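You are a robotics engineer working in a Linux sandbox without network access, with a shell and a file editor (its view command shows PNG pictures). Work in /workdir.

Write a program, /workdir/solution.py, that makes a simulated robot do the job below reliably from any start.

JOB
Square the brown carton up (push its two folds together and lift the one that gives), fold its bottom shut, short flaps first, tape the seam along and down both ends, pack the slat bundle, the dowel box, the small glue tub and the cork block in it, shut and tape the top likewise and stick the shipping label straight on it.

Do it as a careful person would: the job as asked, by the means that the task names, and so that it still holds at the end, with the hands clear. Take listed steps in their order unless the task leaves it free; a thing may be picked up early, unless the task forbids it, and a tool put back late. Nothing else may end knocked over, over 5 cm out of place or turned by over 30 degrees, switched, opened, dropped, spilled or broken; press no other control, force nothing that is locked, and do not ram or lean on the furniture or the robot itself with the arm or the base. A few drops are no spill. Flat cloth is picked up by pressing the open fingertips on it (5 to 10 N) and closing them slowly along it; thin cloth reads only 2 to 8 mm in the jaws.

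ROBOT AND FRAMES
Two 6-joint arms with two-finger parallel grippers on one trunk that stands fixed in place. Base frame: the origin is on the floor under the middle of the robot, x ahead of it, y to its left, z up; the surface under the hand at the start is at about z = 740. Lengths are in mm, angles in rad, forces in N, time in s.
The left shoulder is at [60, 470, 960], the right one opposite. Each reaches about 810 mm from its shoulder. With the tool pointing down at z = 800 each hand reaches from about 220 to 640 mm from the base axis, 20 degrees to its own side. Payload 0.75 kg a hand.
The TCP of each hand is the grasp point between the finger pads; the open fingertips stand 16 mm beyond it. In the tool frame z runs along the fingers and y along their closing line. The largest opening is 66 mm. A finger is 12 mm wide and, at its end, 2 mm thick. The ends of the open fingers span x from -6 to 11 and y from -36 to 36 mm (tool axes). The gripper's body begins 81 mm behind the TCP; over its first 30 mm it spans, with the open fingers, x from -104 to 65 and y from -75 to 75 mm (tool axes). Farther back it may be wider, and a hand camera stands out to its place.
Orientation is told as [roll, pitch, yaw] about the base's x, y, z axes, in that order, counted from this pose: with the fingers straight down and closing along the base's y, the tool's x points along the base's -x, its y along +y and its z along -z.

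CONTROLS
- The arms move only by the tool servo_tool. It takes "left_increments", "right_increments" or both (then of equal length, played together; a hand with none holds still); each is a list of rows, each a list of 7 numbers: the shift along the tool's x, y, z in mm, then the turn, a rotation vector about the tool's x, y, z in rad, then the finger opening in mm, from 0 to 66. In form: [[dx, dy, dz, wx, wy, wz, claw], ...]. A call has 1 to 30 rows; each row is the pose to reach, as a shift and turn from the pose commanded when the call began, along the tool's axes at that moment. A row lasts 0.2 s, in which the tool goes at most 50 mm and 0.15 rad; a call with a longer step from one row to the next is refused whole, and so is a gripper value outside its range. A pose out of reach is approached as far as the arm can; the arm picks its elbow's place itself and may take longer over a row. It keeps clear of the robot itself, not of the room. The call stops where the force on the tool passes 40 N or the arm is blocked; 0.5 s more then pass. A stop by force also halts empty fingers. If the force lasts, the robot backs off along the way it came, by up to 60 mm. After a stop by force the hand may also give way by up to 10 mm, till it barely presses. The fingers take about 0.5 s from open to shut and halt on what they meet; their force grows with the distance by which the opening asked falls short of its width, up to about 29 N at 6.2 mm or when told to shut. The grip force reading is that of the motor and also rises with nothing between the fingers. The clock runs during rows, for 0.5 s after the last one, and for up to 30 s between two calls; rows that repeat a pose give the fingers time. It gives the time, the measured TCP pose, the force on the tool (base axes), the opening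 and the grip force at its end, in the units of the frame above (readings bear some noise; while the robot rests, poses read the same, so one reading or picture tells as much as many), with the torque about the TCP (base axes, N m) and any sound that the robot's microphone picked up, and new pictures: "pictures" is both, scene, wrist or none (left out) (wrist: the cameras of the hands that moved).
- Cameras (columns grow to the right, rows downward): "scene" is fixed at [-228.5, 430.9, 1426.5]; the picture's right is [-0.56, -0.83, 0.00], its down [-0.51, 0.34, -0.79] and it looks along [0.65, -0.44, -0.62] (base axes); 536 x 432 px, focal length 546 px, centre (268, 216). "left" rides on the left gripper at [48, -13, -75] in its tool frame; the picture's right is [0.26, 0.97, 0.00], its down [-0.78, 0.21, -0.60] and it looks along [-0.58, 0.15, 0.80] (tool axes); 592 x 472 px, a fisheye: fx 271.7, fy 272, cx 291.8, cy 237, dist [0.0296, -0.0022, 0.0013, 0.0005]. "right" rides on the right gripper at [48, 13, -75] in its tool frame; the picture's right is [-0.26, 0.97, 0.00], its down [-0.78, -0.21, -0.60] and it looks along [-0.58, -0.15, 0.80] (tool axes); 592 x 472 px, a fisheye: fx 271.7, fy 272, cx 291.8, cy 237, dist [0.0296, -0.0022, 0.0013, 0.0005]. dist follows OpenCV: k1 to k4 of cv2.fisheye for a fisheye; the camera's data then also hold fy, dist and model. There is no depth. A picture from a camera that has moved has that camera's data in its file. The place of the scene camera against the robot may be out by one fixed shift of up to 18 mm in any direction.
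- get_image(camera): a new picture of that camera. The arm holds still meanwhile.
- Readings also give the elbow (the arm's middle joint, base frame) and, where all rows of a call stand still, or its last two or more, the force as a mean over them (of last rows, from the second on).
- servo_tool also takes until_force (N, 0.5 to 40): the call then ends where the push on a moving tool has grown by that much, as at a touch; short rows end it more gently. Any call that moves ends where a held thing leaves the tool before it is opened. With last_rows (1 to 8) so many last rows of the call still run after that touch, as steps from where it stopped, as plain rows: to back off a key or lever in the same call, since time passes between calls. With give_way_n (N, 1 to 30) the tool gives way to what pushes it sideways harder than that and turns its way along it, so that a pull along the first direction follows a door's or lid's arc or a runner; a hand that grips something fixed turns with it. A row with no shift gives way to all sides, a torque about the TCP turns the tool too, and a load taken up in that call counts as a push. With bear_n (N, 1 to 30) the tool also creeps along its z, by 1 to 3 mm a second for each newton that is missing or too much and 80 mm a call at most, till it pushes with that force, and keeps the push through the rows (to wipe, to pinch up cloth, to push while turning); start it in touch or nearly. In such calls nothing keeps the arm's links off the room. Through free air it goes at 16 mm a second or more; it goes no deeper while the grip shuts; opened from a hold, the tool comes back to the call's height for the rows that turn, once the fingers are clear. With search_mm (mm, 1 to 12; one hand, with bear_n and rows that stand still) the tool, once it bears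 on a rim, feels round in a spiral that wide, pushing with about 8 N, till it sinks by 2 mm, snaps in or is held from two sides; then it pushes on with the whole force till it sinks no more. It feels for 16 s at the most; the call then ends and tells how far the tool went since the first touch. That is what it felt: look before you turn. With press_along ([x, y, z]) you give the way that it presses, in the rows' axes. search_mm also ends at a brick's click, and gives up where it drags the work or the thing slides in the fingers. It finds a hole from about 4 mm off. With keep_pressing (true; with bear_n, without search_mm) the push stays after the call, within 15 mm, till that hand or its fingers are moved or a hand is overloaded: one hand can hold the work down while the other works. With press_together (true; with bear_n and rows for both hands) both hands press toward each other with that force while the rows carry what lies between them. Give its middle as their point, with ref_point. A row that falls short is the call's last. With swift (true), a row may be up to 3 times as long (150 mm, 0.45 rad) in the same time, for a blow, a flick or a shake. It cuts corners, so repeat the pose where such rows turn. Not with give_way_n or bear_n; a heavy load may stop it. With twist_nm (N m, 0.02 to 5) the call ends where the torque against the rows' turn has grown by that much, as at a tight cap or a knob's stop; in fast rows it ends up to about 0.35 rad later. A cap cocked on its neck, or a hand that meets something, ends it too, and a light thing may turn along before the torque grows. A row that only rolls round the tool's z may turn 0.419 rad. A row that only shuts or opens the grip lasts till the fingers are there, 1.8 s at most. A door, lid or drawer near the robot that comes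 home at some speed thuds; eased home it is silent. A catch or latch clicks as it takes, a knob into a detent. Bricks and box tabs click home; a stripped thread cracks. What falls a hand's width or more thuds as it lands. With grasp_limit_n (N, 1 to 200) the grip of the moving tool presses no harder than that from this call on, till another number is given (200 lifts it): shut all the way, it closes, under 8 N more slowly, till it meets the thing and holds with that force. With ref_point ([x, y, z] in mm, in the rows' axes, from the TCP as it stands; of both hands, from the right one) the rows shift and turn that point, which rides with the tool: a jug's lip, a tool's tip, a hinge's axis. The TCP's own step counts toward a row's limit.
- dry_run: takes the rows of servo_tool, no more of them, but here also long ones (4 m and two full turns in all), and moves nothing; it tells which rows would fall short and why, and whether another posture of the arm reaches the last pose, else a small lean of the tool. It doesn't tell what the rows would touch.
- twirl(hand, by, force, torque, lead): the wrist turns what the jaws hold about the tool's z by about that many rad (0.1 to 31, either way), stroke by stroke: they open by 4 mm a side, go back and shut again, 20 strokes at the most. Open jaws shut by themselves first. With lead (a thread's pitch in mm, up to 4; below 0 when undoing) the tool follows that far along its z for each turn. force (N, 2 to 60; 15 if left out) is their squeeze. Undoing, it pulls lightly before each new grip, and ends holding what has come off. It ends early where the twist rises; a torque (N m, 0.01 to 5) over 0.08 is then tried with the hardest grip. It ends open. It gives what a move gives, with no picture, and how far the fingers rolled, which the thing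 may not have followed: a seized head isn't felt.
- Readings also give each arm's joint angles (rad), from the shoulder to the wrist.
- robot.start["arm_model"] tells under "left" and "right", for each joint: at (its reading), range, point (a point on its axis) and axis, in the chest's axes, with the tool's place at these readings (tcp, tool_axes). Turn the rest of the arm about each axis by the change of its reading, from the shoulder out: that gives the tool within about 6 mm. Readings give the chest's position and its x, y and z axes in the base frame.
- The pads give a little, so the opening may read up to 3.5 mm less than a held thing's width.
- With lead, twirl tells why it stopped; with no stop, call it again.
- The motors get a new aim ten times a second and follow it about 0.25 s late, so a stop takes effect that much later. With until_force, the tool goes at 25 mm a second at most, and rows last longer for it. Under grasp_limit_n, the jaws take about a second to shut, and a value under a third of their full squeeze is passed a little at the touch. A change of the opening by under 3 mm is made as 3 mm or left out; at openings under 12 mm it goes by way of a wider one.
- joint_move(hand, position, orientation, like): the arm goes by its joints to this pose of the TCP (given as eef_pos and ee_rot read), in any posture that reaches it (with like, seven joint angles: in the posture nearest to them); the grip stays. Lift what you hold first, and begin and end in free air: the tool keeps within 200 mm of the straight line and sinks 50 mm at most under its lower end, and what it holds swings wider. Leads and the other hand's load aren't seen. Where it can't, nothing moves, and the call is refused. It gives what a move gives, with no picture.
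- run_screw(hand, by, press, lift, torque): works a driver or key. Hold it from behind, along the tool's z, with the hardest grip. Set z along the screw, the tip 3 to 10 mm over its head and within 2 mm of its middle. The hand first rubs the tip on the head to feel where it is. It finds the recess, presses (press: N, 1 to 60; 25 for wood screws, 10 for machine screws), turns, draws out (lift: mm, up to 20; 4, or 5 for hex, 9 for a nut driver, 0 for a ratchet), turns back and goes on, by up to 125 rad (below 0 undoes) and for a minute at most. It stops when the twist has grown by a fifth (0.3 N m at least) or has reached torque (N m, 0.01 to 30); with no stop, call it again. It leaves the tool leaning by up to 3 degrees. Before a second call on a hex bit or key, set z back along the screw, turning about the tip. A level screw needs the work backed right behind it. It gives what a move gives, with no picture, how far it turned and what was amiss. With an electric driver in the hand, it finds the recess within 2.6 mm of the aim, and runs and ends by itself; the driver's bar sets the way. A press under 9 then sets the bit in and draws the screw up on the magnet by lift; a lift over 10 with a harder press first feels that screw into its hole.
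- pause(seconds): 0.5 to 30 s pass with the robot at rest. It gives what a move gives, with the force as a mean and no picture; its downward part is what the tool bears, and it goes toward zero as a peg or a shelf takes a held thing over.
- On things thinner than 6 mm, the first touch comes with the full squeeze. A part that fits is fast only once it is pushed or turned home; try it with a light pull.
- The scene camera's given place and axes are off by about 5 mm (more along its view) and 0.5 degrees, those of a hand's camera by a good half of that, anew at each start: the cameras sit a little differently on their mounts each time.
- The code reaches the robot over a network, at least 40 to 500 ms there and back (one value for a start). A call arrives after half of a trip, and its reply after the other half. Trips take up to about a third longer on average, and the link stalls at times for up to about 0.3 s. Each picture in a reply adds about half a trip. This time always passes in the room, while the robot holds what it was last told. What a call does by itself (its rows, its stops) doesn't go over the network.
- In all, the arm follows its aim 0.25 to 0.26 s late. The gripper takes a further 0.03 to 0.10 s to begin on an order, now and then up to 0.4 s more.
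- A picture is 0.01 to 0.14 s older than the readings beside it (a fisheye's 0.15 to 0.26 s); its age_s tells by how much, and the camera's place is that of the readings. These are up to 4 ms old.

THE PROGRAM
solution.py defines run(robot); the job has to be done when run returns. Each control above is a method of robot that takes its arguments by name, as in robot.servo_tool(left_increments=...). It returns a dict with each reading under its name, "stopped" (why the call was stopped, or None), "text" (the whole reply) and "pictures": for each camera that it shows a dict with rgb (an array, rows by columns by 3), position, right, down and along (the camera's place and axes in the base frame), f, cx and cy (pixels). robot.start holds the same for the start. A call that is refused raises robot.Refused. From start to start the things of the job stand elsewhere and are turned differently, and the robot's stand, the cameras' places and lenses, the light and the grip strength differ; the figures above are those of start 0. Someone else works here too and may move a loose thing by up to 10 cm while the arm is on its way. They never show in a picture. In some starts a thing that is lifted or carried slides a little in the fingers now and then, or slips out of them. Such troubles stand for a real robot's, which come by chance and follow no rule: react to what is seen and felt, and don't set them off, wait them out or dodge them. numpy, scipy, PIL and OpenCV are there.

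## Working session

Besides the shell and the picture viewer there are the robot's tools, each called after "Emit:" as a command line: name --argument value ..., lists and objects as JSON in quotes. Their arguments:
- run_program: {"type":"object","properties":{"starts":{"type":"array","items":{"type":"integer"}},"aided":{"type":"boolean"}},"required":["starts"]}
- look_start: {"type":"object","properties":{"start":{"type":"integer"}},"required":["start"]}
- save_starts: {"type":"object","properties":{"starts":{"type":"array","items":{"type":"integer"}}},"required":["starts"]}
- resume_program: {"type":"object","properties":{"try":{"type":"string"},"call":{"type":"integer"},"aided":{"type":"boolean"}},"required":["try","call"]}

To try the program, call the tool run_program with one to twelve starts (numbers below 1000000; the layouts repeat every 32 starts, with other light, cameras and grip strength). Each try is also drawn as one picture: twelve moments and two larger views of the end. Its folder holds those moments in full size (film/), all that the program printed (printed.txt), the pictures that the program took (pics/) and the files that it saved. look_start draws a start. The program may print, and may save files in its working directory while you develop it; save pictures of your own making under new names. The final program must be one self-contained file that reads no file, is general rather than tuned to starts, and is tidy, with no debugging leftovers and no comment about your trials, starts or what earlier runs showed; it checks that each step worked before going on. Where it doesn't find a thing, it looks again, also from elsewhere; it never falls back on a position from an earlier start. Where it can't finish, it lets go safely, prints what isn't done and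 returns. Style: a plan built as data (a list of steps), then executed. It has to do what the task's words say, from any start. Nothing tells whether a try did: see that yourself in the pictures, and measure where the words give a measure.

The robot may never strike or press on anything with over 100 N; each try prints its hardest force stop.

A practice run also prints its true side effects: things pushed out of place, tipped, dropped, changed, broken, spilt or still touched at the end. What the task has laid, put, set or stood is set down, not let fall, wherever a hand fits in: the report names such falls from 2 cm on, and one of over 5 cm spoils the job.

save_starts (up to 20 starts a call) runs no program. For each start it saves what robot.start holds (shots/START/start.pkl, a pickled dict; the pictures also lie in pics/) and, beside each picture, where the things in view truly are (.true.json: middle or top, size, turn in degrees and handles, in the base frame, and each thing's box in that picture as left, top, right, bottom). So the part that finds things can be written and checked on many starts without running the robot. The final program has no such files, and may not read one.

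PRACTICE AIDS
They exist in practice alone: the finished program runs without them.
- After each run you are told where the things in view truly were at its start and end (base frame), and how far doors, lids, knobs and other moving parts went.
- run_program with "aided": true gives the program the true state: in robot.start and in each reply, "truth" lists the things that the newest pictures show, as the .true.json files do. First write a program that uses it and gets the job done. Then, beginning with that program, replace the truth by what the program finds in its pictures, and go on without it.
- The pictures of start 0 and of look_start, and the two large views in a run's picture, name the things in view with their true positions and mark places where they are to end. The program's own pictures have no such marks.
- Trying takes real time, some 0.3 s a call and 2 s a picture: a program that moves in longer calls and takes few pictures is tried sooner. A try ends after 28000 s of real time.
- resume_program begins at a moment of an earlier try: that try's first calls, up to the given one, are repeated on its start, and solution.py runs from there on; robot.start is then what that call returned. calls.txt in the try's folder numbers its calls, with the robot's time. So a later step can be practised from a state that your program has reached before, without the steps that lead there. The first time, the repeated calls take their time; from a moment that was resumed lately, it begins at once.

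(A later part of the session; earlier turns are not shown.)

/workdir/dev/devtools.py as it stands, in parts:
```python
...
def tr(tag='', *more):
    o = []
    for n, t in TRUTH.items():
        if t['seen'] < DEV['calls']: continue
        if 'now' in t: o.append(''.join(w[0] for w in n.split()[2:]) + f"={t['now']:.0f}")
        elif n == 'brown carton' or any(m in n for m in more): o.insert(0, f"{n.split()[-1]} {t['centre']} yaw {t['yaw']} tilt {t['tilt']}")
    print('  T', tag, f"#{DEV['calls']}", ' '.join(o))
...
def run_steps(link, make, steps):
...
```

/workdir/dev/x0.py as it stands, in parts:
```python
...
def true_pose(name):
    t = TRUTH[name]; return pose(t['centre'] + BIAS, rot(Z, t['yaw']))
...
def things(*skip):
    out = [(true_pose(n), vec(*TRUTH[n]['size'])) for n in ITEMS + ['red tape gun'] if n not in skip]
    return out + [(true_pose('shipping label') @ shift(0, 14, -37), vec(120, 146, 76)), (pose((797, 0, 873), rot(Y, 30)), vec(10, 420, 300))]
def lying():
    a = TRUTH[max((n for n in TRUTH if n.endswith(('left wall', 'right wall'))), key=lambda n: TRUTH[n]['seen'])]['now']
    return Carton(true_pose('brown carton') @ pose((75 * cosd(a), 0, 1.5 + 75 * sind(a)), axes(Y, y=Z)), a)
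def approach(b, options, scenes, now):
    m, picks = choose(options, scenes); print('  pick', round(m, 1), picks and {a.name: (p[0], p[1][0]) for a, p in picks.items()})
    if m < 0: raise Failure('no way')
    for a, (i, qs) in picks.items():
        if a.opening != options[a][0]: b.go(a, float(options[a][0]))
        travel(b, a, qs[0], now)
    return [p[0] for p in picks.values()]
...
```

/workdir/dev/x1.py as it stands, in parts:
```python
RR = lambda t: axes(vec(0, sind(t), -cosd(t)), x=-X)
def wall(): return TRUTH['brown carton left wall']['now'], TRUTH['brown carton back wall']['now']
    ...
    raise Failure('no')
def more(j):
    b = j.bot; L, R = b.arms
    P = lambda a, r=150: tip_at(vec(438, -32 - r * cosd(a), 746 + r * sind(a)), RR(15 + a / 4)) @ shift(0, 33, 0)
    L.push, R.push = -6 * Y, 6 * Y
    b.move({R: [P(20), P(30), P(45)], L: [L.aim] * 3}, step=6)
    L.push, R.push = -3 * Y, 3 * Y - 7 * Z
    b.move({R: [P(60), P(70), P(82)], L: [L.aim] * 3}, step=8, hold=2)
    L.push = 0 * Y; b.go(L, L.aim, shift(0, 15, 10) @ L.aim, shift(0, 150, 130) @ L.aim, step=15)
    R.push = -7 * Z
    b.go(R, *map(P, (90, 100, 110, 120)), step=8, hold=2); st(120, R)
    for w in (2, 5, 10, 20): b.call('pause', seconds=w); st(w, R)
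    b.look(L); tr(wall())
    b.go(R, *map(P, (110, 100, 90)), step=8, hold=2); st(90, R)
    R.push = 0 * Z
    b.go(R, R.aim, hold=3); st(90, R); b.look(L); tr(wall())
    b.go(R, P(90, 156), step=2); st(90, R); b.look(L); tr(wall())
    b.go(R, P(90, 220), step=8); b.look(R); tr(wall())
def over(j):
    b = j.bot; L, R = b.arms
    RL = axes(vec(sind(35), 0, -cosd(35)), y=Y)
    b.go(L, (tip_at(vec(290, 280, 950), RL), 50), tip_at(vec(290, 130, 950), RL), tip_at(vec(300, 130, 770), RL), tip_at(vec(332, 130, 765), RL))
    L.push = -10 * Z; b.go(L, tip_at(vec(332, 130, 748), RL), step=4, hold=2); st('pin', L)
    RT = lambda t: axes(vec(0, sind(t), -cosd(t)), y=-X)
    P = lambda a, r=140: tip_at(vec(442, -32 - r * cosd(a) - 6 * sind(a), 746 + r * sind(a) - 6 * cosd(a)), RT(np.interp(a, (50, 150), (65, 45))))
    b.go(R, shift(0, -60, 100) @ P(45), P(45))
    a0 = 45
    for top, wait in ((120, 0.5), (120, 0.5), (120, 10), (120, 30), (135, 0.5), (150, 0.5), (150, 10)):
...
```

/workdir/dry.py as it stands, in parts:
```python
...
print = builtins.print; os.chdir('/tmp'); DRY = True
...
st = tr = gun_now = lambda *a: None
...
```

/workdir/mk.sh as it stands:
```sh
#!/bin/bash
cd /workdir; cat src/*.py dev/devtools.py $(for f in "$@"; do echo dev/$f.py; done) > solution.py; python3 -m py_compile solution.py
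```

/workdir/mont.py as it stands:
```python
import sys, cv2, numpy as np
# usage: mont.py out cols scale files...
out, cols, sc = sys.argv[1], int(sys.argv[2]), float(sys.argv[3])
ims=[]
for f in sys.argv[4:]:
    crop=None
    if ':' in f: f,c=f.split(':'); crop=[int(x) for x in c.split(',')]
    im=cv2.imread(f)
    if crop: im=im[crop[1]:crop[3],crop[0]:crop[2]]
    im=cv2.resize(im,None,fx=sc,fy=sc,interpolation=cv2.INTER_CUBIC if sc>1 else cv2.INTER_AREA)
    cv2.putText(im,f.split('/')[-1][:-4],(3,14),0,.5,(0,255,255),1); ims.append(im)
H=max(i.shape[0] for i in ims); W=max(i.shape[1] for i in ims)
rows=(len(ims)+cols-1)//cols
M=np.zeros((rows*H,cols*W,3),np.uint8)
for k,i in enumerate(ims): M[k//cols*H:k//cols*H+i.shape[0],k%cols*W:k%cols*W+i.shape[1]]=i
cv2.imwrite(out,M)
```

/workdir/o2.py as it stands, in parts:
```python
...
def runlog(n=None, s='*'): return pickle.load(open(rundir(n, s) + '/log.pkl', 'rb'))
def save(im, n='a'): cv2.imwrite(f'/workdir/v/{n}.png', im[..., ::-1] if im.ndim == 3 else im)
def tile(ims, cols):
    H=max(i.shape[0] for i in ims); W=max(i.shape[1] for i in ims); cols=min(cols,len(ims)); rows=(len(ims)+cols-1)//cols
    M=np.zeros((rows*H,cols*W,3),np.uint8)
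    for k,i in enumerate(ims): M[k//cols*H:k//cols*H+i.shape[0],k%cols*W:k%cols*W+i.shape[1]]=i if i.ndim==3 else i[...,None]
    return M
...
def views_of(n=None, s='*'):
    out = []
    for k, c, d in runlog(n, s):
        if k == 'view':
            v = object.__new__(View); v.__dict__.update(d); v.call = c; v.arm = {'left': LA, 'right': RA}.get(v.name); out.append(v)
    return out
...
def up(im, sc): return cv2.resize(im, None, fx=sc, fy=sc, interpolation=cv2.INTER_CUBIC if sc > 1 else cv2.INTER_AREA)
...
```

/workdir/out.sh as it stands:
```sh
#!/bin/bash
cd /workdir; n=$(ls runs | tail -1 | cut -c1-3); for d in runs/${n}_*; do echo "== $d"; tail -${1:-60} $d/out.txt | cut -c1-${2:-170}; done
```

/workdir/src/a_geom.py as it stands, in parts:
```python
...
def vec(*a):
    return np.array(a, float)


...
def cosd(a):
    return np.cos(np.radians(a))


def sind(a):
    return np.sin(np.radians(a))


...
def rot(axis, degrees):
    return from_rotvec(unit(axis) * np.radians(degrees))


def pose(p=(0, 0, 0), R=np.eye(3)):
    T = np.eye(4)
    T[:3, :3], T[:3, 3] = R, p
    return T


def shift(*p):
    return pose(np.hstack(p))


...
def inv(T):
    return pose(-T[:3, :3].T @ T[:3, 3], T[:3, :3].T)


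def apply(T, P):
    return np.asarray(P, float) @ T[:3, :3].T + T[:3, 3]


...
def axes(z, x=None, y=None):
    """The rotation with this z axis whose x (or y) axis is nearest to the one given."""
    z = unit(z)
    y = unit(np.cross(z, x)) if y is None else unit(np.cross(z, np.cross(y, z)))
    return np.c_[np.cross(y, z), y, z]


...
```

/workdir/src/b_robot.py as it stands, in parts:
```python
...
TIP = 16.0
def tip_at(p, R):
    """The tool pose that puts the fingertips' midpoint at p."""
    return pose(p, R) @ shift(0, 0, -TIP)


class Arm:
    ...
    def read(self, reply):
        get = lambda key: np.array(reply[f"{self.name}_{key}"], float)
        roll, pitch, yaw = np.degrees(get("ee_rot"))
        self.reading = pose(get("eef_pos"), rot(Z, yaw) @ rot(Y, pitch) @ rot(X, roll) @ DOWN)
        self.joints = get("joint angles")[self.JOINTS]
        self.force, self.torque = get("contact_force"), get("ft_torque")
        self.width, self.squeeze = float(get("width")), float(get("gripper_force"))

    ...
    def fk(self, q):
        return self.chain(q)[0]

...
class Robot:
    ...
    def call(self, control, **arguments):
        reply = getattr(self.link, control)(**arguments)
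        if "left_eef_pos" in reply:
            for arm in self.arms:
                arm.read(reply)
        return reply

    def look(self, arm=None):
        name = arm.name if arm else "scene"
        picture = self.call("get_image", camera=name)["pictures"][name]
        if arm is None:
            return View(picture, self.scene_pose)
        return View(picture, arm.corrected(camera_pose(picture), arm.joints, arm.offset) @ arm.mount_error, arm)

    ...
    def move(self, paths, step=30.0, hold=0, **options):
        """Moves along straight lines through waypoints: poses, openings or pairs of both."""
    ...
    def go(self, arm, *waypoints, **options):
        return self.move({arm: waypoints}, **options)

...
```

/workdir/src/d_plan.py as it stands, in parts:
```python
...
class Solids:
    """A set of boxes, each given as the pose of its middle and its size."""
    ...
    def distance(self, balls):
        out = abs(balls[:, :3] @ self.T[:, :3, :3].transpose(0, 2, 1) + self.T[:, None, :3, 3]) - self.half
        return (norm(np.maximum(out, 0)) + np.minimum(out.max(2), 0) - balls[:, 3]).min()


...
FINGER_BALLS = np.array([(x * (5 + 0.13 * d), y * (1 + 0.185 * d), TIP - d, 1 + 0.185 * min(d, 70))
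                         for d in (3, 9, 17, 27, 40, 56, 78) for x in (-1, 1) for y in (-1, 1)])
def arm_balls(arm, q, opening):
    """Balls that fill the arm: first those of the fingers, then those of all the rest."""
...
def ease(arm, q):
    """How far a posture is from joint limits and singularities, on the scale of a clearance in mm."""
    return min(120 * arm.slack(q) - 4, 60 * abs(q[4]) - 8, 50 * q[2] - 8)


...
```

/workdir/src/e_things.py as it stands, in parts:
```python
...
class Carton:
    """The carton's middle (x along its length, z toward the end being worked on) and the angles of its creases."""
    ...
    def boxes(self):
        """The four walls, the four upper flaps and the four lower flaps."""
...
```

View /workdir/v/a.png

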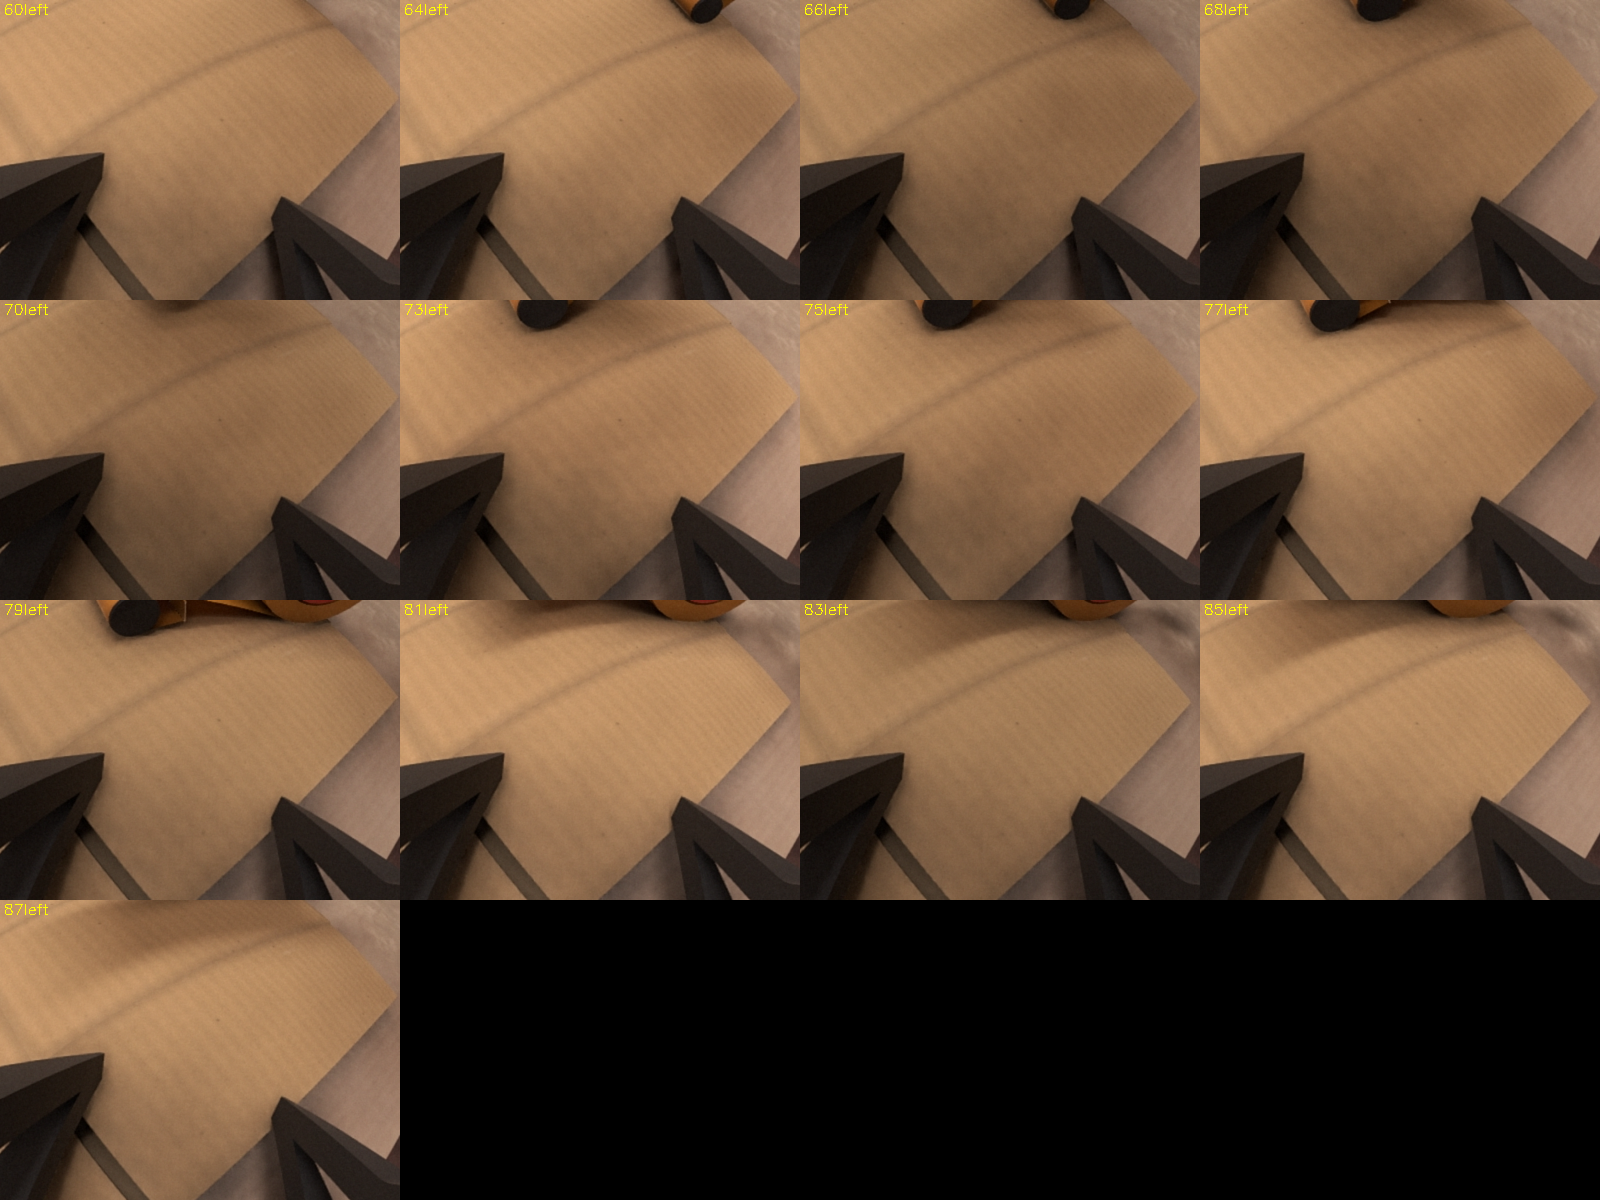

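```bash
cd /workdir && python3 - <<'E'
s=open('/workdir/dev/x1.py').read()
s=s[:s.index('def more')]+'''def more(j):
    b = j.bot; L, R = b.arms
    dy = lambda a: -np.interp(a, (10, 82), (0, 140))
    P = lambda a, r=150: tip_at(vec(438, -32 + dy(a) - r * cosd(a), 746 + r * sind(a)), RR(15 + min(a, 100) / 4)) @ shift(0, 33, 0)
    L0 = L.aim; Q = lambda a: shift(0, dy(a), 1) @ L0
    L.push, R.push = -6 * Y, 6 * Y
    A = (20, 30, 45); b.move({R: list(map(P, A)), L: list(map(Q, A))}, step=6)
    L.push, R.push = -6 * Y, 3 * Y - 6 * Z
    A = (60, 70, 82); b.move({R: list(map(P, A)), L: list(map(Q, A))}, step=8, hold=2); st(82, L, R); b.look(R); tr(wall())
    L.push = 0 * Y; b.go(L, L.aim, shift(0, 15, 10) @ L.aim, shift(0, 250, 150) @ L.aim, step=15)
    R.push = -7 * Z
    b.go(R, *map(P, (90, 100, 110)), step=8, hold=2); st(110, R); b.look(L); tr(wall())
def over(j):
    b = j.bot; L, R = b.arms
    a0 = 110
    for top, wait, back in ((140, .5, 75), (140, 10, 78), (140, 30, 82), (155, .5, 86), (170, .5, 92), (170, 20, 95)):
        yB = TRUTH['brown carton']['centre'][1] - 110 - 2
        P = lambda a, r=150: tip_at(vec(438, yB - r * cosd(a), 746 + r * sind(a)), RR(15 + min(a, 100) / 4)) @ shift(0, 33, 0)
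        if a0 < 110:
            b.go(R, P(a0, 165), hold=1); R.push = -7 * Z; b.go(R, P(a0), step=4, hold=2); b.go(R, *map(P, np.linspace(a0, 110, 5)), step=8)
        R.push = -3 * Z
        b.go(R, *map(P, np.linspace(110, top, 6)), step=10, hold=1); b.call('pause', seconds=wait); b.look(L); w = wall()[0]; st(top, R)
        b.go(R, *map(P, np.linspace(top, back, 8)), step=10); R.push = 0 * Z; b.go(R, P(back, 170), step=5, hold=2); b.look(L); tr((w, wait, wall()[0]))
        a0 = wall()[0]
def run(link): run_steps(link, Job, 'cal square more over')
'''
open('/workdir/dev/x1.py','w').write(s)
E
./mk.sh x0 x1; python3 dry.py 19 square
```

```text
ok more 15.2
FAILURE over the right hand cannot reach [438. 127. 836.] [0.89 1.23 0.4  0.5  1.   0.73]
```

Emit:
resume_program --try "019_start15" --call 49 --aided true

```text
start 15: the program ran to its end; ended at 285 s after 58 calls; force stops 0; side effects: none; picture: runs/031_start15/film.png
truly, at the start (base frame, mm): brown carton middle [433.0, 75.0, 742.0], turned -90.0 degrees; slat bundle middle [451.0, 364.0, 755.0], turned -178.0 degrees; brown carton inside top [393.0, 75.0, 818.0], turned -90.0 degrees; dowel box middle [431.0, 476.0, 757.0], turned 71.0 degrees; small glue tub middle [609.0, 54.0, 757.0], turned 3.0 degrees; cork block middle [610.0, 206.0, 754.0], turned 98.0 degrees; shipping label middle [493.0, -445.0, 815.0], turned -90.0 degrees; brown carton back bottom flap middle [349.0, -75.0, 751.0], turned to 0.0 degrees (shut 90.0, open 0.0); brown carton back wall middle [433.0, -75.0, 751.0], turned to 178.0 degrees (shut 90.0, open 0.0); brown carton left wall middle [433.0, 110.0, 748.0], turned to 2.0 degrees (shut 90.0, open 0.0); brown carton left top flap middle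 [513.0, 110.0, 748.0], turned to 0.0 degrees (shut 90.0, open 0.0); brown carton left bottom flap middle [353.0, 110.0, 748.0], turned to 0.0 degrees (shut 90.0, open 0.0); brown carton front bottom flap middle [349.0, 75.0, 742.0], turned to 0.0 degrees (shut 90.0, open 0.0); brown carton back top flap middle [517.0, -75.0, 751.0], turned to 0.0 degrees (shut 90.0, open 0.0); brown carton front top flap middle [517.0, 75.0, 742.0], turned to 0.0 degrees (shut 90.0, open 0.0); red tape gun middle [462.0, -291.0, 769.0], turned 10.0 degrees
truly, at the end (base frame, mm): brown carton middle [419.0, 46.0, 742.0], turned -92.0 degrees; slat bundle middle [451.0, 364.0, 755.0], turned -178.0 degrees; brown carton inside top [380.0, 47.0, 818.0], turned -92.0 degrees; dowel box middle [431.0, 476.0, 757.0], turned 71.0 degrees; small glue tub middle [609.0, 54.0, 757.0], turned 3.0 degrees; cork block middle [610.0, 206.0, 754.0], turned 98.0 degrees; shipping label middle [493.0, -445.0, 815.0], turned -90.0 degrees; brown carton back wall middle [415.0, -102.0, 770.0], turned to 170.5 degrees (shut 90.0, open 0.0); brown carton back top flap middle [498.0, -105.0, 770.0], turned to 0.0 degrees (shut 90.0, open 0.0); brown carton back bottom flap middle [331.0, -99.0, 770.0], turned to 0.1 degrees (shut 90.0, open 0.0); brown carton left wall middle [420.0, 82.0, 758.0], turned to 9.5 degrees (shut 90.0, open 0.0); brown carton front top flap middle [503.0, 43.0, 742.0], turned to 0.4 degrees (shut 90.0, open 0.0); brown carton left top flap middle [500.0, 80.0, 758.0], turned to 0.0 degrees (shut 90.0, open 0.0); brown carton right bottom flap middle [334.0, -136.0, 754.0], turned to 0.1 degrees (shut 90.0, open 0.0); brown carton front bottom flap middle [335.0, 48.0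, 742.0], turned to 0.4 degrees (shut 90.0, open 0.0); brown carton left bottom flap middle [340.0, 85.0, 758.0], turned to 0.1 degrees (shut 90.0, open 0.0)
truly, parts that move: brown carton back bottom flap turns from 90 (shut) to 0 (open) degrees: 0 at the start, 0 to 0.1 on the way, 0.1 at the end; brown carton back wall turns from 90 (shut) to 0 (open) degrees: 178 at the start, 101.3 to 178 on the way, 170.5 at the end; brown carton left wall turns from 90 (shut) to 0 (open) degrees: 2 at the start, 2 to 78.7 on the way, 9.5 at the end; brown carton left top flap turns from 90 (shut) to 0 (open) degrees: 0 at the start, 0 to 0 on the way, 0 at the end; brown carton left bottom flap turns from 90 (shut) to 0 (open) degrees: 0 at the start, 0 to 0.1 on the way, 0.1 at the end; brown carton front bottom flap turns from 90 (shut) to 0 (open) degrees: 0 at the start, 0 to 0.4 on the way, 0.4 at the end; brown carton back top flap turns from 90 (shut) to 0 (open) degrees: 0 at the start, 0 to 0 on the way, 0 at the end; brown carton front top flap turns from 90 (shut) to 0 (open) degrees: 0 at the start, 0 to 0.4 on the way, 0.4 at the end
```

```bash
cd /workdir && ./out.sh 70 200
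```

```text
== runs/031_start15
restored 019_start15/ck_87.0_435.pkl square 0.1
82 #51 l [444.  70. 756.] err [11.4  8.9  0.7] [-0.2 -0.3  1.1] F [-4. 13.  6.] w 0.0 24.8
82 #51 r [ 435. -176.  924.] err [-2.7 -0.7 -2.8] [-0.8  0.4 -0.1] F [ 1. -2.  3.] w 66.0 0.0
  T (78.7, 101.3) #52 carton [445.0, -47.0, 743.0] yaw -91.0 tilt 1 lw=79 bw=101 lbf=0 bbf=0 ltf=0 btf=0 rbf=0 rw=79 rtf=-0
110 #54 r [ 435. -109.  913.] err [-2.6 -3.2 -7.5] [-0.7  0.2  0.5] F [-7. -4. -0.] w 66.0 0.1
  T (26.8, 153.2) #55 carton [425.0, 0.0, 742.0] yaw -94.0 tilt 0 lw=27 bw=153 bbf=0 ltf=0 btf=0 rbf=0 rw=27 ftf=0 rtf=1
CK more call 55 t=102
140 #58 r [437.  15. 872.] err [-0.7 -2.9 -3.6] [-0.5 -0.1  0.1] F [-6. -8.  1.] w 66.0 0.0
  T (26.8, 0.5, 26.8) #61 carton [425.0, 0.0, 742.0] yaw -94.0 tilt 0 lw=27 bw=153 bbf=0 ltf=0 btf=0 rbf=0 rw=27 rtf=1
140 #67 r [437.  17. 870.] err [-1.  -0.4 -5.7] [-0.3 -0.2  0.4] F [-5. -4.  0.] w 66.0 0.1
  T (26.3, 10, 26.3) #70 carton [423.0, 10.0, 742.0] yaw -93.0 tilt 0 lw=26 bw=154 bbf=0 ltf=0 btf=0 rbf=0 rw=26 rtf=1
140 #76 r [436.  29. 870.] err [-2.4  1.2 -5.8] [-0.4 -0.1  0.2] F [-1. -2.  1.] w 66.0 0.1
  T (26.2, 30, 26.2) #79 carton [423.0, 19.0, 742.0] yaw -93.0 tilt 0 lw=26 bw=154 bbf=0 ltf=0 btf=0 rbf=0 rw=26 ftf=0 rtf=1
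155 #85 r [437.  55. 837.] err [-0.5 -2.6 -5.6] [-0.5  0.1  0.6] F [-8. -8.  1.] w 66.0 0.0
  T (25.7, 0.5, 25.7) #88 carton [422.0, 27.0, 742.0] yaw -93.0 tilt 0 lw=26 bw=154 bbf=0 ltf=0 btf=0 rbf=0 rw=26 ftf=0 rtf=1
170 #94 r [438.  76. 801.] err [-0.2 -1.9 -4.5] [-0.5  0.2  0.1] F [-8. -8.  3.] w 66.0 0.1
  T (10.9, 0.5, 9.9) #97 carton [420.0, 38.0, 742.0] yaw -92.0 tilt 0 lw=10 bw=170 bbf=0 ltf=0 btf=0 rbf=0 rw=10 ftf=0 rtf=1
170 #104 r [436.  89. 800.] err [-1.6  0.2 -5.2] [-0.5 -0.3  0.6] F [-3. -4.  1.] w 66.0 0.1
  T (10.8, 20, 9.5) #107 carton [419.0, 46.0, 742.0] yaw -92.0 tilt 0 lw=10 bw=170 bbf=0 ltf=0 btf=0 rbf=0 rw=10 ftf=0 rtf=1
CK over call 107 t=285
```

```bash
cd /workdir && python3 - <<'E'
s=open('/workdir/dev/x1.py').read()
s=s[:s.index('def over')]+'''def over(j):
    b = j.bot; L, R = b.arms
    F = true_pose('brown carton') @ shift(0, 0, -2)   # x toward B (right), y away from robot
    R.push = 0 * Z; b.go(R, shift(0, -100, 60) @ R.aim)
    sc = Solids(things() + lying().boxes())
    pin = lambda back: F @ tip_at(vec(0, -108, 3.5), axes(vec(0, sind(42), -cosd(42)), x=Z)) @ shift(0, 0, -back)
    approach(b, {L: (40, [[shift(0, 0, 12) @ pin(70), pin(0)]])}, [sc] * 2, sc)
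    b.go(L, shift(0, 0, 10) @ pin(0), step=15, hold=2); L.push = -12 * Z; b.go(L, pin(0), step=4, hold=3); st('pin', L)
    def P(a):
        d, n = vec(cosd(a), 0, sind(a)), vec(sind(a), 0, -cosd(a)); e = max(a / 2, 30)
        return F @ tip_at(vec(110, 0, 3.5) + 120 * d + 3.5 * n, axes(-vec(cosd(e), 0, sind(e)), x=-Y)) @ shift(0, 33, 0)
    approach(b, {R: (66, [[shift(0, -70, 30) @ P(20), P(20)]])}, [sc] * 2, sc)
    a0 = 20; b.go(R, P(a0), step=15)
    for top, wait in ((90, .5), (90, .5), (90, 10), (90, 30), (120, .5), (120, .5), (120, 10), (120, 30), (120, 30), (145, .5), (145, 30)):
        b.go(R, *map(P, np.linspace(a0, top, 10)), step=30, hold=1); b.call('pause', seconds=wait); b.look(L); w = wall()[0]; f = R.force
        b.go(R, *map(P, np.linspace(top, a0, 10)), step=30, hold=1); b.look(L); print(w, wait, '->', wall()[0], TRUTH['brown carton']['centre'], TRUTH['brown carton']['yaw'], f)
        a0 = wall()[0] - 8
def run(link): run_steps(link, Job, 'cal square more over')
'''
open('/workdir/dev/x1.py','w').write(s)
E
./mk.sh x0 x1; python3 dry.py 31 more | head
```

```text
  pick -46.3 {'left': (0, array([ 1.43,  0.65,  1.62,  2.2 , -0.94,  1.96]))}
FAILURE over no way
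```

```bash
cd /workdir && cat >> dev/x0.py <<'E'
def why(arm, q, opening, scene):
    B = arm_balls(arm, q, opening); d = [scene.distance(x[None]) for x in B]; k = len(FINGER_BALLS) + int(np.argmin(d[len(FINGER_BALLS):]))
    print('   why', arm.name, 'ease', round(ease(arm, q)), 'ball', B[k].round(), apply(inv(arm.fk(q)), B[k, :3]).round(), round(d[k]))
E
sed -i "s/    if m < 0: raise Failure('no way')/    if m < 0:\n        for a, p in (picks or {}).items():\n            for q, s in zip(p[1], scenes): why(a, q, options[a][0], s)\n        raise Failure('no way')/" dev/x0.py; ./mk.sh x0 x1; python3 dry.py 31 more | head
```

```text
  pick -46.3 {'left': (0, array([ 1.43,  0.65,  1.62,  2.2 , -0.94,  1.96]))}
   why left ease 49 ball [113.  10. 847.  21.] [ -92.    7. -117.] -9
   why left ease 42 ball [160.   7. 783.  21.] [ -92.    7. -117.] -46
FAILURE over no way
```

```bash
cd /workdir && python3 - <<'E'
s=open('/workdir/dev/x1.py').read()
a=s.index("    pin = lambda"); c=s.index("    b.go(L, shift(0, 0, 10) @ pin(0)")
s=s[:a]+'''    sw = Solids(things() + sum((Carton(F @ pose((75 * cosd(a), 0, 3.5 + 75 * sind(a)), axes(Y, y=Z)), a).boxes() for a in (27, 60, 90, 105, 120, 135, 145)), []))
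    Rs = [rot(Z, az) @ axes(vec(0, sind(t), -cosd(t)), x=Z) @ rot(Z, r) for t in (35, 40, 45, 50) for az in (0, -15, 15) for r in range(0, 360, 30)]
    pins = lambda R_, back: F @ tip_at(vec(0, -112, 3.5), R_) @ shift(0, 0, -back)
    i, = approach(b, {L: (0, [[shift(0, 0, 40) @ pins(r, 30), pins(r, 0)] for r in Rs])}, [sc, sw], sc); print(i)
    pin = lambda back: pins(Rs[i], back)
    b.go(L, shift(0, 0, 5) @ pin(25))
'''+s[c:]
open('/workdir/dev/x1.py','w').write(s)
E
./mk.sh x0 x1; python3 dry.py 31 more | head
```

```text
  pick -5.3 {'left': (52, array([ 1.33,  0.57,  1.76,  2.1 , -0.67, -0.29]))}
   why left ease 32 ball [189.  66. 852.  12.] [ 15.  64. -93.] 5
   why left ease 28 ball [295.  90. 881.  21.] [ -92.   -7. -117.] -5
FAILURE over no way
```

```bash
cd /workdir && python3 - <<'E'
s=open('/workdir/dev/x1.py').read()
s=s[:s.index('def over')]+'''def over(j):
    b = j.bot; L, R = b.arms
    F = true_pose('brown carton') @ shift(0, 0, -2)   # x toward B (right), y away from robot
    R.push = 0 * Z; b.go(R, shift(0, -100, 60) @ R.aim)
    at = lambda a: Solids(things() + Carton(F @ pose((75 * cosd(a), 0, 3.5 + 75 * sind(a)), axes(Y, y=Z)), a).boxes())
    sc = at(27)
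    Rs = [axes(vec(sind(t), 0, -cosd(t)), x=s * Z) for t, s in ((46, 1), (52, -1))]
    Qs = lambda r, d: F @ tip_at(vec(-112 - d, 0, 5), r)
    i, = approach(b, {L: (50, [[shift(0, 0, 60) @ Qs(r, 20), Qs(r, 0)] for r in Rs])}, [sc, at(100)], sc)
    Q = lambda d: Qs(Rs[i], d)
    b.go(L, shift(0, 0, 15) @ Q(15), hold=1); b.go(L, Q(15), Q(0), step=5, hold=2); st('A', L)
    def P(a):
        d, n = vec(cosd(a), 0, sind(a)), vec(sind(a), 0, -cosd(a)); e = max(a / 2, 30)
        k = min(40, (33 - 3.5 * cosd(e)) / sind(e))
        return F @ tip_at(vec(110, 0, 3.5) + (150 - k) * d + 3.5 * n, axes(-vec(cosd(e), 0, sind(e)), x=-Y)) @ shift(0, -33, 0)
    print(apply(P(90), (0, 33, 16)), apply(P(90), (0, -33, 16)))
    approach(b, {R: (66, [[shift(0, -70, 30) @ P(20), P(20)]])}, [sc] * 2, sc)
    a0 = 20; b.go(R, shift(0, -50, 0) @ P(a0), P(a0), step=15)
    for top, wait in ((100, .5), (100, .5), (100, 10), (100, 30), (100, 30), (130, .5), (130, .5), (130, 10), (130, 30), (155, .5), (155, 30)):
        b.go(R, *map(P, np.linspace(a0, 100, 10)), step=30, hold=1)
        if top > 100:
            R.push = -8 * Z; b.go(R, P(100), hold=3); b.go(L, Q(40), shift(0, 0, 60) @ Q(140)); R.push = -5 * Z
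            b.go(R, *map(P, np.linspace(100, top, 6)), step=30, hold=1)
        b.call('pause', seconds=wait); b.look(L); w = wall()[0]; f = R.force
        if top > 100:
            b.go(R, *map(P, np.linspace(top, 100, 6)), step=30); b.go(L, Q(40), Q(5)); R.push = 0 * Z
        b.go(R, *map(P, np.linspace(100, a0, 10)), step=30, hold=1); b.look(L); print(w, wait, '->', wall()[0], TRUTH['brown carton']['centre'], TRUTH['brown carton']['yaw'], f, DEV['time'])
        a0 = wall()[0] - 10; b.go(L, Q(0))
def run(link): run_steps(link, Job, 'cal square more over')
'''
open('/workdir/dev/x1.py','w').write(s)
E
./mk.sh x0 x1; python3 dry.py 31 more | head -20
```

```text
  pick 1.3 {'left': (1, array([ 0.42,  0.64,  1.79, -1.83, -0.87,  0.94]))}
[ 417.08 -118.22  855.5 ] [ 413.83 -164.78  808.83]
  pick -34.6 {'right': (0, array([-0.07,  0.63,  2.13, -1.78, -1.09,  2.01]))}
   why right ease 57 ball [ 478. -425.  839.   21.] [ -77.   -7. -112.] 0
   why right ease 53 ball [ 386. -350.  769.   12.] [ 15. -42. -93.] -35
FAILURE over no way
```

```bash
cd /workdir && sed -i 's/x=-Y)) @ shift(0, -33, 0)/x=-Y)) @ shift(0, 33, 0)/; s/shift(0, -50, 0) @ P(a0)/shift(0, -50, 12) @ P(a0)/; /print(apply(P(90)/d' dev/x1.py; ./mk.sh x0 x1; python3 dry.py 31 more | head -8
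```

```text
  pick 1.3 {'left': (1, array([ 0.42,  0.64,  1.79, -1.83, -0.87,  0.94]))}
  pick -3.6 {'right': (0, array([ 0.03,  0.45,  2.15,  1.36,  1.08, -0.95]))}
   why right ease 57 ball [ 417. -400.  837.   12.] [-15. -64. -93.] 14
   why right ease 50 ball [ 417. -330.  807.   12.] [-15. -64. -93.] -5
FAILURE over no way
```

```bash
cd /workdir && sed -i 's/e = max(a \/ 2, 30)/e = max(a \/ 2, 25)/; s/\[\[shift(0, -70, 30) @ P(20), P(20)\]\])}, \[sc\] \* 2/[[shift(0, -70, 60) @ P(22)]])}, [sc] * 2/; s/a0 = 20; b.go(R, shift(0, -50, 12) @ P(a0), P(a0), step=15)/a0 = 32; b.go(R, shift(0, -45, 22) @ P(24), shift(0, -22, 8) @ P(24), shift(0, -22, 10) @ P(a0), P(a0), step=10)/' dev/x1.py; ./mk.sh x0 x1; python3 dry.py 31 more | head -4
```

```text
  pick 1.3 {'left': (1, array([ 0.42,  0.64,  1.79, -1.83, -0.87,  0.94]))}
  pick 20.0 {'right': (0, array([ 0.  ,  0.4 ,  2.16,  1.37,  1.17, -0.93]))}
26.8 0.5 -> 26.8 [425.0, 0.0, 742.0] -94.0 [-6.6 -4.3 -0.5] 0
26.8 0.5 -> 26.8 [425.0, 0.0, 742.0] -94.0 [-6.6 -4.3 -0.5] 0
```

Emit:
resume_program --try "031_start15" --call 55 --aided true

```text
start 15: the program ran to its end; ended at 391 s after 107 calls; force stops 9, the hardest at 57 N; side effects: pk gun is still touched; picture: runs/032_start15/film.png
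truly, at the start (base frame, mm): brown carton middle [433.0, 75.0, 742.0], turned -90.0 degrees; slat bundle middle [451.0, 364.0, 755.0], turned -178.0 degrees; brown carton inside top [393.0, 75.0, 818.0], turned -90.0 degrees; dowel box middle [431.0, 476.0, 757.0], turned 71.0 degrees; small glue tub middle [609.0, 54.0, 757.0], turned 3.0 degrees; cork block middle [610.0, 206.0, 754.0], turned 98.0 degrees; shipping label middle [493.0, -445.0, 815.0], turned -90.0 degrees; brown carton back bottom flap middle [349.0, -75.0, 751.0], turned to 0.0 degrees (shut 90.0, open 0.0); brown carton back wall middle [433.0, -75.0, 751.0], turned to 178.0 degrees (shut 90.0, open 0.0); brown carton left wall middle [433.0, 110.0, 748.0], turned to 2.0 degrees (shut 90.0, open 0.0); brown carton left top flap middle [513.0, 110.0, 748.0], turned to 0.0 degrees (shut 90.0, open 0.0); brown carton left bottom flap middle [353.0, 110.0, 748.0], turned to 0.0 degrees (shut 90.0, open 0.0); brown carton front bottom flap middle [349.0, 75.0, 742.0], turned to 0.0 degrees (shut 90.0, open 0.0); brown carton back top flap middle [517.0, -75.0, 751.0], turned to 0.0 degrees (shut 90.0, open 0.0); brown carton front top flap middle [517.0, 75.0, 742.0], turned to 0.0 degrees (shut 90.0, open 0.0); red tape gun middle [462.0, -291.0, 769.0], turned 10.0 degrees
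truly, at the end (base frame, mm): brown carton middle [455.0, 146.0, 742.0], turned -93.0 degrees; slat bundle middle [451.0, 364.0, 755.0], turned -178.0 degrees; brown carton inside top [415.0, 148.0, 818.0], turned -93.0 degrees; dowel box middle [431.0, 476.0, 757.0], turned 71.0 degrees; small glue tub middle [622.0, 59.0, 757.0], turned -8.0 degrees; cork block middle [614.0, 208.0, 754.0], turned 95.0 degrees; shipping label middle [493.0, -445.0, 815.0], turned -90.0 degrees; brown carton left wall middle [457.0, 181.0, 748.0], turned to 2.0 degrees (shut 90.0, open 0.0); brown carton front bottom flap middle [371.0, 150.0, 742.0], turned to 0.1 degrees (shut 90.0, open 0.0); brown carton left bottom flap middle [377.0, 185.0, 748.0], turned to 0.2 degrees (shut 90.0, open 0.0); brown carton front top flap middle [538.0, 141.0, 742.0], turned to 0.3 degrees (shut 90.0, open 0.0); brown carton left top flap middle [536.0, 176.0, 748.0], turned to 0.0 degrees (shut 90.0, open 0.0); brown carton back wall middle [446.0, -4.0, 751.0], turned to 178.0 degrees (shut 90.0, open 0.0); brown carton back bottom flap middle [363.0, 1.0, 751.0], turned to 0.1 degrees (shut 90.0, open 0.0); brown carton back top flap middle [530.0, -9.0, 751.0], turned to 0.1 degrees (shut 90.0, open 0.0); brown carton right wall middle [444.0, -39.0, 744.0], turned to 2.0 degrees (shut 90.0, open 0.0)
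truly, parts that move: brown carton back bottom flap turns from 90 (shut) to 0 (open) degrees: 0 at the start, 0 to 0.1 on the way, 0.1 at the end; brown carton back wall turns from 90 (shut) to 0 (open) degrees: 178 at the start, 101.3 to 178 on the way, 178 at the end; brown carton left wall turns from 90 (shut) to 0 (open) degrees: 2 at the start, 2 to 78.7 on the way, 2 at the end; brown carton left top flap turns from 90 (shut) to 0 (open) degrees: 0 at the start, 0 to 0 on the way, 0 at the end; brown carton left bottom flap turns from 90 (shut) to 0 (open) degrees: 0 at the start, 0 to 0.8 on the way, 0.2 at the end; brown carton front bottom flap turns from 90 (shut) to 0 (open) degrees: 0 at the start, 0 to 1.3 on the way, 0.1 at the end; brown carton back top flap turns from 90 (shut) to 0 (open) degrees: 0 at the start, 0 to 0.1 on the way, 0.1 at the end; brown carton front top flap turns from 90 (shut) to 0 (open) degrees: 0 at the start, 0 to 1.5 on the way, 0.3 at the end
```

```bash
cd /workdir && ./out.sh 70 200
```

```text
== runs/032_start15
restored 031_start15/ck_102.5_440.pkl more 0.1
  pick 1.3 {'left': (1, array([ 0.42,  0.64,  1.79, -1.83, -0.87,  0.94]))}
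A #63 l [442. 127. 759.] err [8.2 7.9 1.9] [-0.4 -0.2  1.1] F [-5.  8.  8.] w 49.9 0.0
  pick 20.0 {'right': (0, array([ 0.  ,  0.4 ,  2.16,  1.37,  1.17, -0.93]))}
68.7 0.5 -> 31.9 [429.0, 1.0, 742.0] -94.0 [ -8.4 -23.4  16.1] 128.7
60.4 0.5 -> 26.7 [432.0, 1.0, 742.0] -94.0 [ -9.4 -25.6  17.9] 136.2
68.3 10 -> 27.6 [440.0, 0.0, 742.0] -95.0 [ -5.5 -20.8  15.4] 153.3
62.7 30 -> 27.7 [444.0, 0.0, 742.0] -94.0 [ -3.1 -19.5  16.9] 190.3
60.5 30 -> 27.6 [446.0, 0.0, 742.0] -93.0 [ -2.8 -20.2  17.5] 227.3
27.2 0.5 -> 2.0 [455.0, 146.0, 742.0] -93.0 [-6.4 -8.6  0.3] 243.4
  ! 108 stopped in row 3 (right hand): the force on the tool passed its limit at 57 N (the readings are from after the stop); the commanded pose is now the measured one ['stopped in row 3 (right hand)
  ! 116 stopped in row 11 (right hand): the force on the tool passed its limit at 55 N (the readings are from after the stop); the commanded pose is now the measured one ['stopped in row 11 (right han
2.0 0.5 -> 2.0 [455.0, 146.0, 742.0] -93.0 [-6.9 -7.6  0.3] 258.7
  ! 119 stopped in row 3 (right hand): the force on the tool passed its limit at 52 N (the readings are from after the stop); the commanded pose is now the measured one ['stopped in row 3 (right hand)
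  ! 127 stopped in row 11 (right hand): the force on the tool passed its limit at 52 N (the readings are from after the stop); the commanded pose is now the measured one ['stopped in row 11 (right han
2.0 10 -> 2.0 [455.0, 146.0, 742.0] -93.0 [-4.1 -4.6 -0.1] 283.7
  ! 130 stopped in row 3 (right hand): the force on the tool passed its limit at 51 N (the readings are from after the stop); the commanded pose is now the measured one ['stopped in row 3 (right hand)
  ! 138 stopped in row 11 (right hand): the force on the tool passed its limit at 53 N (the readings are from after the stop); the commanded pose is now the measured one ['stopped in row 11 (right han
2.0 30 -> 2.0 [455.0, 146.0, 742.0] -93.0 [-2.1 -2.5  0.9] 328.6
  ! 141 stopped in row 4 (right hand): the force on the tool passed its limit at 51 N (the readings are from after the stop); the commanded pose is now the measured one ['stopped in row 4 (right hand)
  ! 149 stopped in row 11 (right hand): the force on the tool passed its limit at 42 N (the readings are from after the stop); the commanded pose is now the measured one ['stopped in row 11 (right han
2.0 0.5 -> 2.0 [455.0, 146.0, 742.0] -93.0 [ -8.8 -11.    1.1] 344.0
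  ! 160 stopped in row 11 (right hand): the force on the tool passed its limit at 45 N (the readings are from after the stop); the commanded pose is now the measured one ['stopped in row 11 (right han
2.0 30 -> 2.0 [455.0, 146.0, 742.0] -93.0 [-2.7 -4.   0.7] 389.9
CK over call 162 t=391
```

```bash
cd /workdir && rm -f v/a.png; ls runs/032_start15/film; python3 mont.py v/a.png 2 1 $(ls runs/032_start15/film/* | sed -n '2p;4p')
```

```text
00_87s.png
01_99s.png
02_105s.png
03_119s.png
04_133s.png
05_150s.png
06_224s.png
07_237s.png
08_265s.png
09_322s.png
10_339s.png
11_391s.png
```

View /workdir/v/a.png

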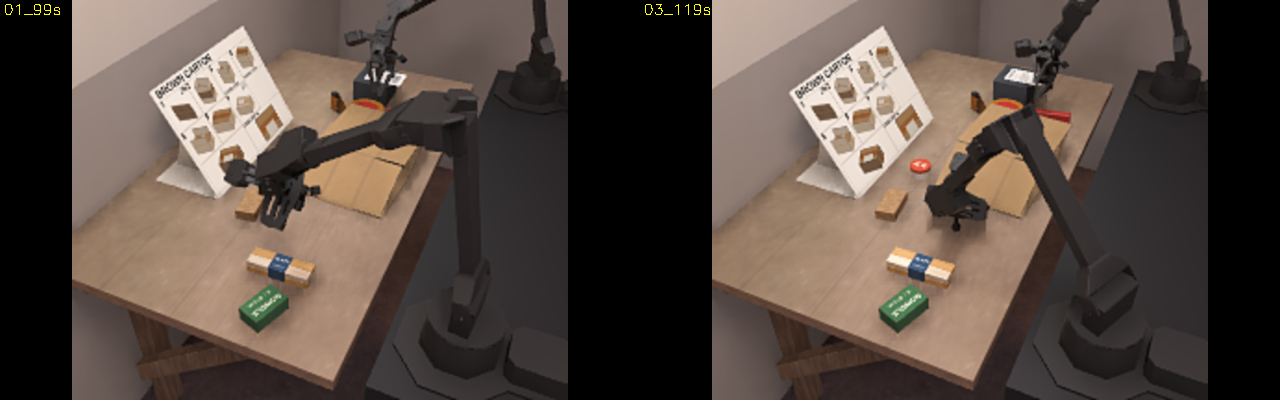

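```bash
cd /workdir && rm -f v/a.png; cat > /tmp/t.py <<'E'
exec(open('/workdir/o2.py').read())
vs=views_of(32)
a=cv2.imread('/workdir/runs/032_start15/film/05_150s.png')[...,::-1]
save(tile([up(a[20:260,250:500],2), vs[4].rgb],2))
for k,c,d in runlog(32):
    if k=='play' and 63<=c<80:
        for n,x in d.items(): print(c,n,apply(x['now'],(0,0,16)).round(), apply(x['aim'],(0,0,16)).round(), x['force'])
print(vs[4].hands['left'][0], vs[4].hands['right'][0])
E
python3 /tmp/t.py
```

```text
63 left [441. 115. 749.] [433. 107. 747.] [-5.4  7.6  7.7]
65 right [ 412. -275.  873.] [ 411. -274.  873.] [1.2 0.4 2.4]
66 right [ 411. -198.  829.] [ 412. -196.  831.] [-5.2 -3.   1.8]
67 right [452. -99. 896.] [420. -74. 876.] [ -9.9 -24.1  18.2]
70 right [ 412. -197.  830.] [ 412. -196.  831.] [1.1 1.4 3.7]
72 left [438. 108. 749.] [433. 107. 747.] [-3.3  4.   6.4]
73 right [ 454. -101.  899.] [420. -74. 876.] [ -9.3 -25.2  18.2]
76 right [ 410. -202.  818.] [ 411. -204.  813.] [-5.2 -0.6 12.9]
78 left [439. 108. 749.] [433. 107. 747.] [-1.8  3.3  4.6]
79 right [449. -99. 894.] [420. -74. 876.] [ -9.4 -23.6  16.6]
[[  0.01   1.    -0.   457.14]
 [  0.61  -0.01  -0.79 141.15]
 [ -0.79   0.01  -0.61 758.78]
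 [  0.     0.     0.     1.  ]] [[  -0.99    0.06    0.11  449.3 ]
 [   0.12    0.75    0.65 -107.97]
 [  -0.05    0.66   -0.75  905.94]
 [   0.      0.      0.      1.  ]]
```

View /workdir/v/a.png

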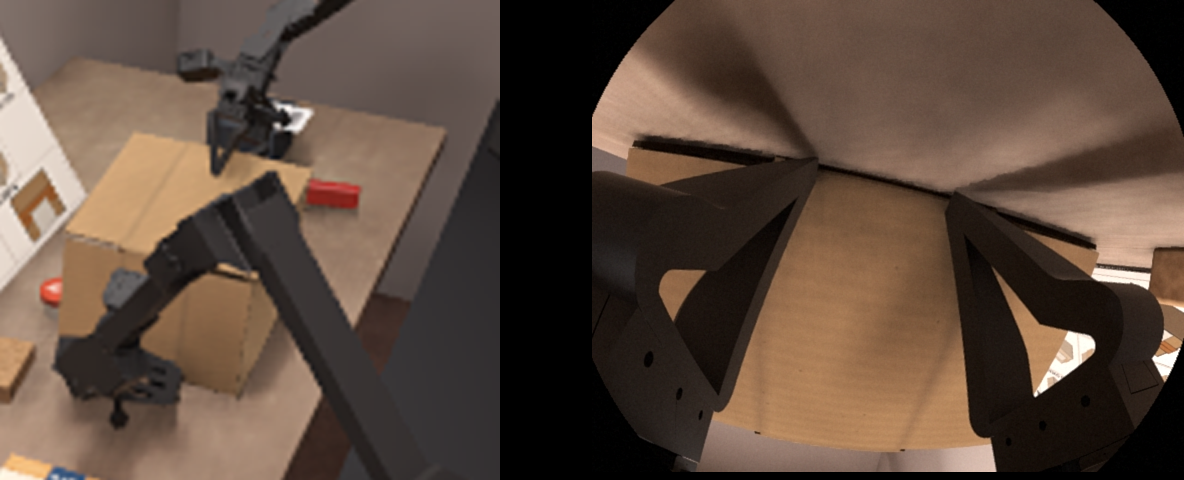

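```bash
cd /workdir && python3 - <<'E'
s=open('/workdir/dev/x1.py').read()
s=s[:s.index('def more')]+'''def more(j):
    b = j.bot; L, R = b.arms
    dy = lambda a: -np.interp(a, (10, 98), (0, 130))
    P = lambda a, r=150: tip_at(vec(436, -32 + dy(a) - r * cosd(a), 746 + r * sind(a)), RR(15 + min(a, 100) / 4)) @ shift(0, 33, 0)
    tip = apply(L.aim, Z * TIP); Q = lambda a: tip_at(tip + (0, dy(a), 2), RR(-np.interp(a, (45, 85), (35, 48))))
    L.push, R.push = -6 * Y, 6 * Y
    A = (20, 30, 45); b.move({R: list(map(P, A)), L: list(map(Q, A))}, step=6)
    L.push, R.push = -6 * Y, 3 * Y - 8 * Z
    A = (60, 70, 82, 90, 98); b.move({R: list(map(P, A)), L: list(map(Q, A))}, step=8, hold=2); st(98, L, R); b.look(R); tr(wall())
    R.push = -10 * Z; L.push = 0 * Y; b.move({L: [L.aim], R: [R.aim]}, hold=3)
    b.go(L, shift(0, 15, 3) @ L.aim, shift(0, 130, 40) @ L.aim, shift(0, 250, 150) @ L.aim, step=15); b.look(L); tr(wall())
    R.push = -5 * Z
    b.go(R, *map(P, (105, 110, 120, 130, 140)), step=8, hold=2); st(140, R); b.look(L); tr(wall())
    b.go(R, *map(P, (130, 120, 110, 100)), step=8, hold=2); st(100, R); b.look(L); tr(wall())
    R.push = 0 * Z; b.go(R, P(95, 152), P(88, 170), P(80, 230), step=6, hold=2); b.look(L); tr(wall()); b.look()
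def run(link): run_steps(link, Job, 'cal square more')
'''
open('/workdir/dev/x1.py','w').write(s)
E
./mk.sh x0 x1; python3 dry.py 19 square
```

```text
ok more 26.6
```

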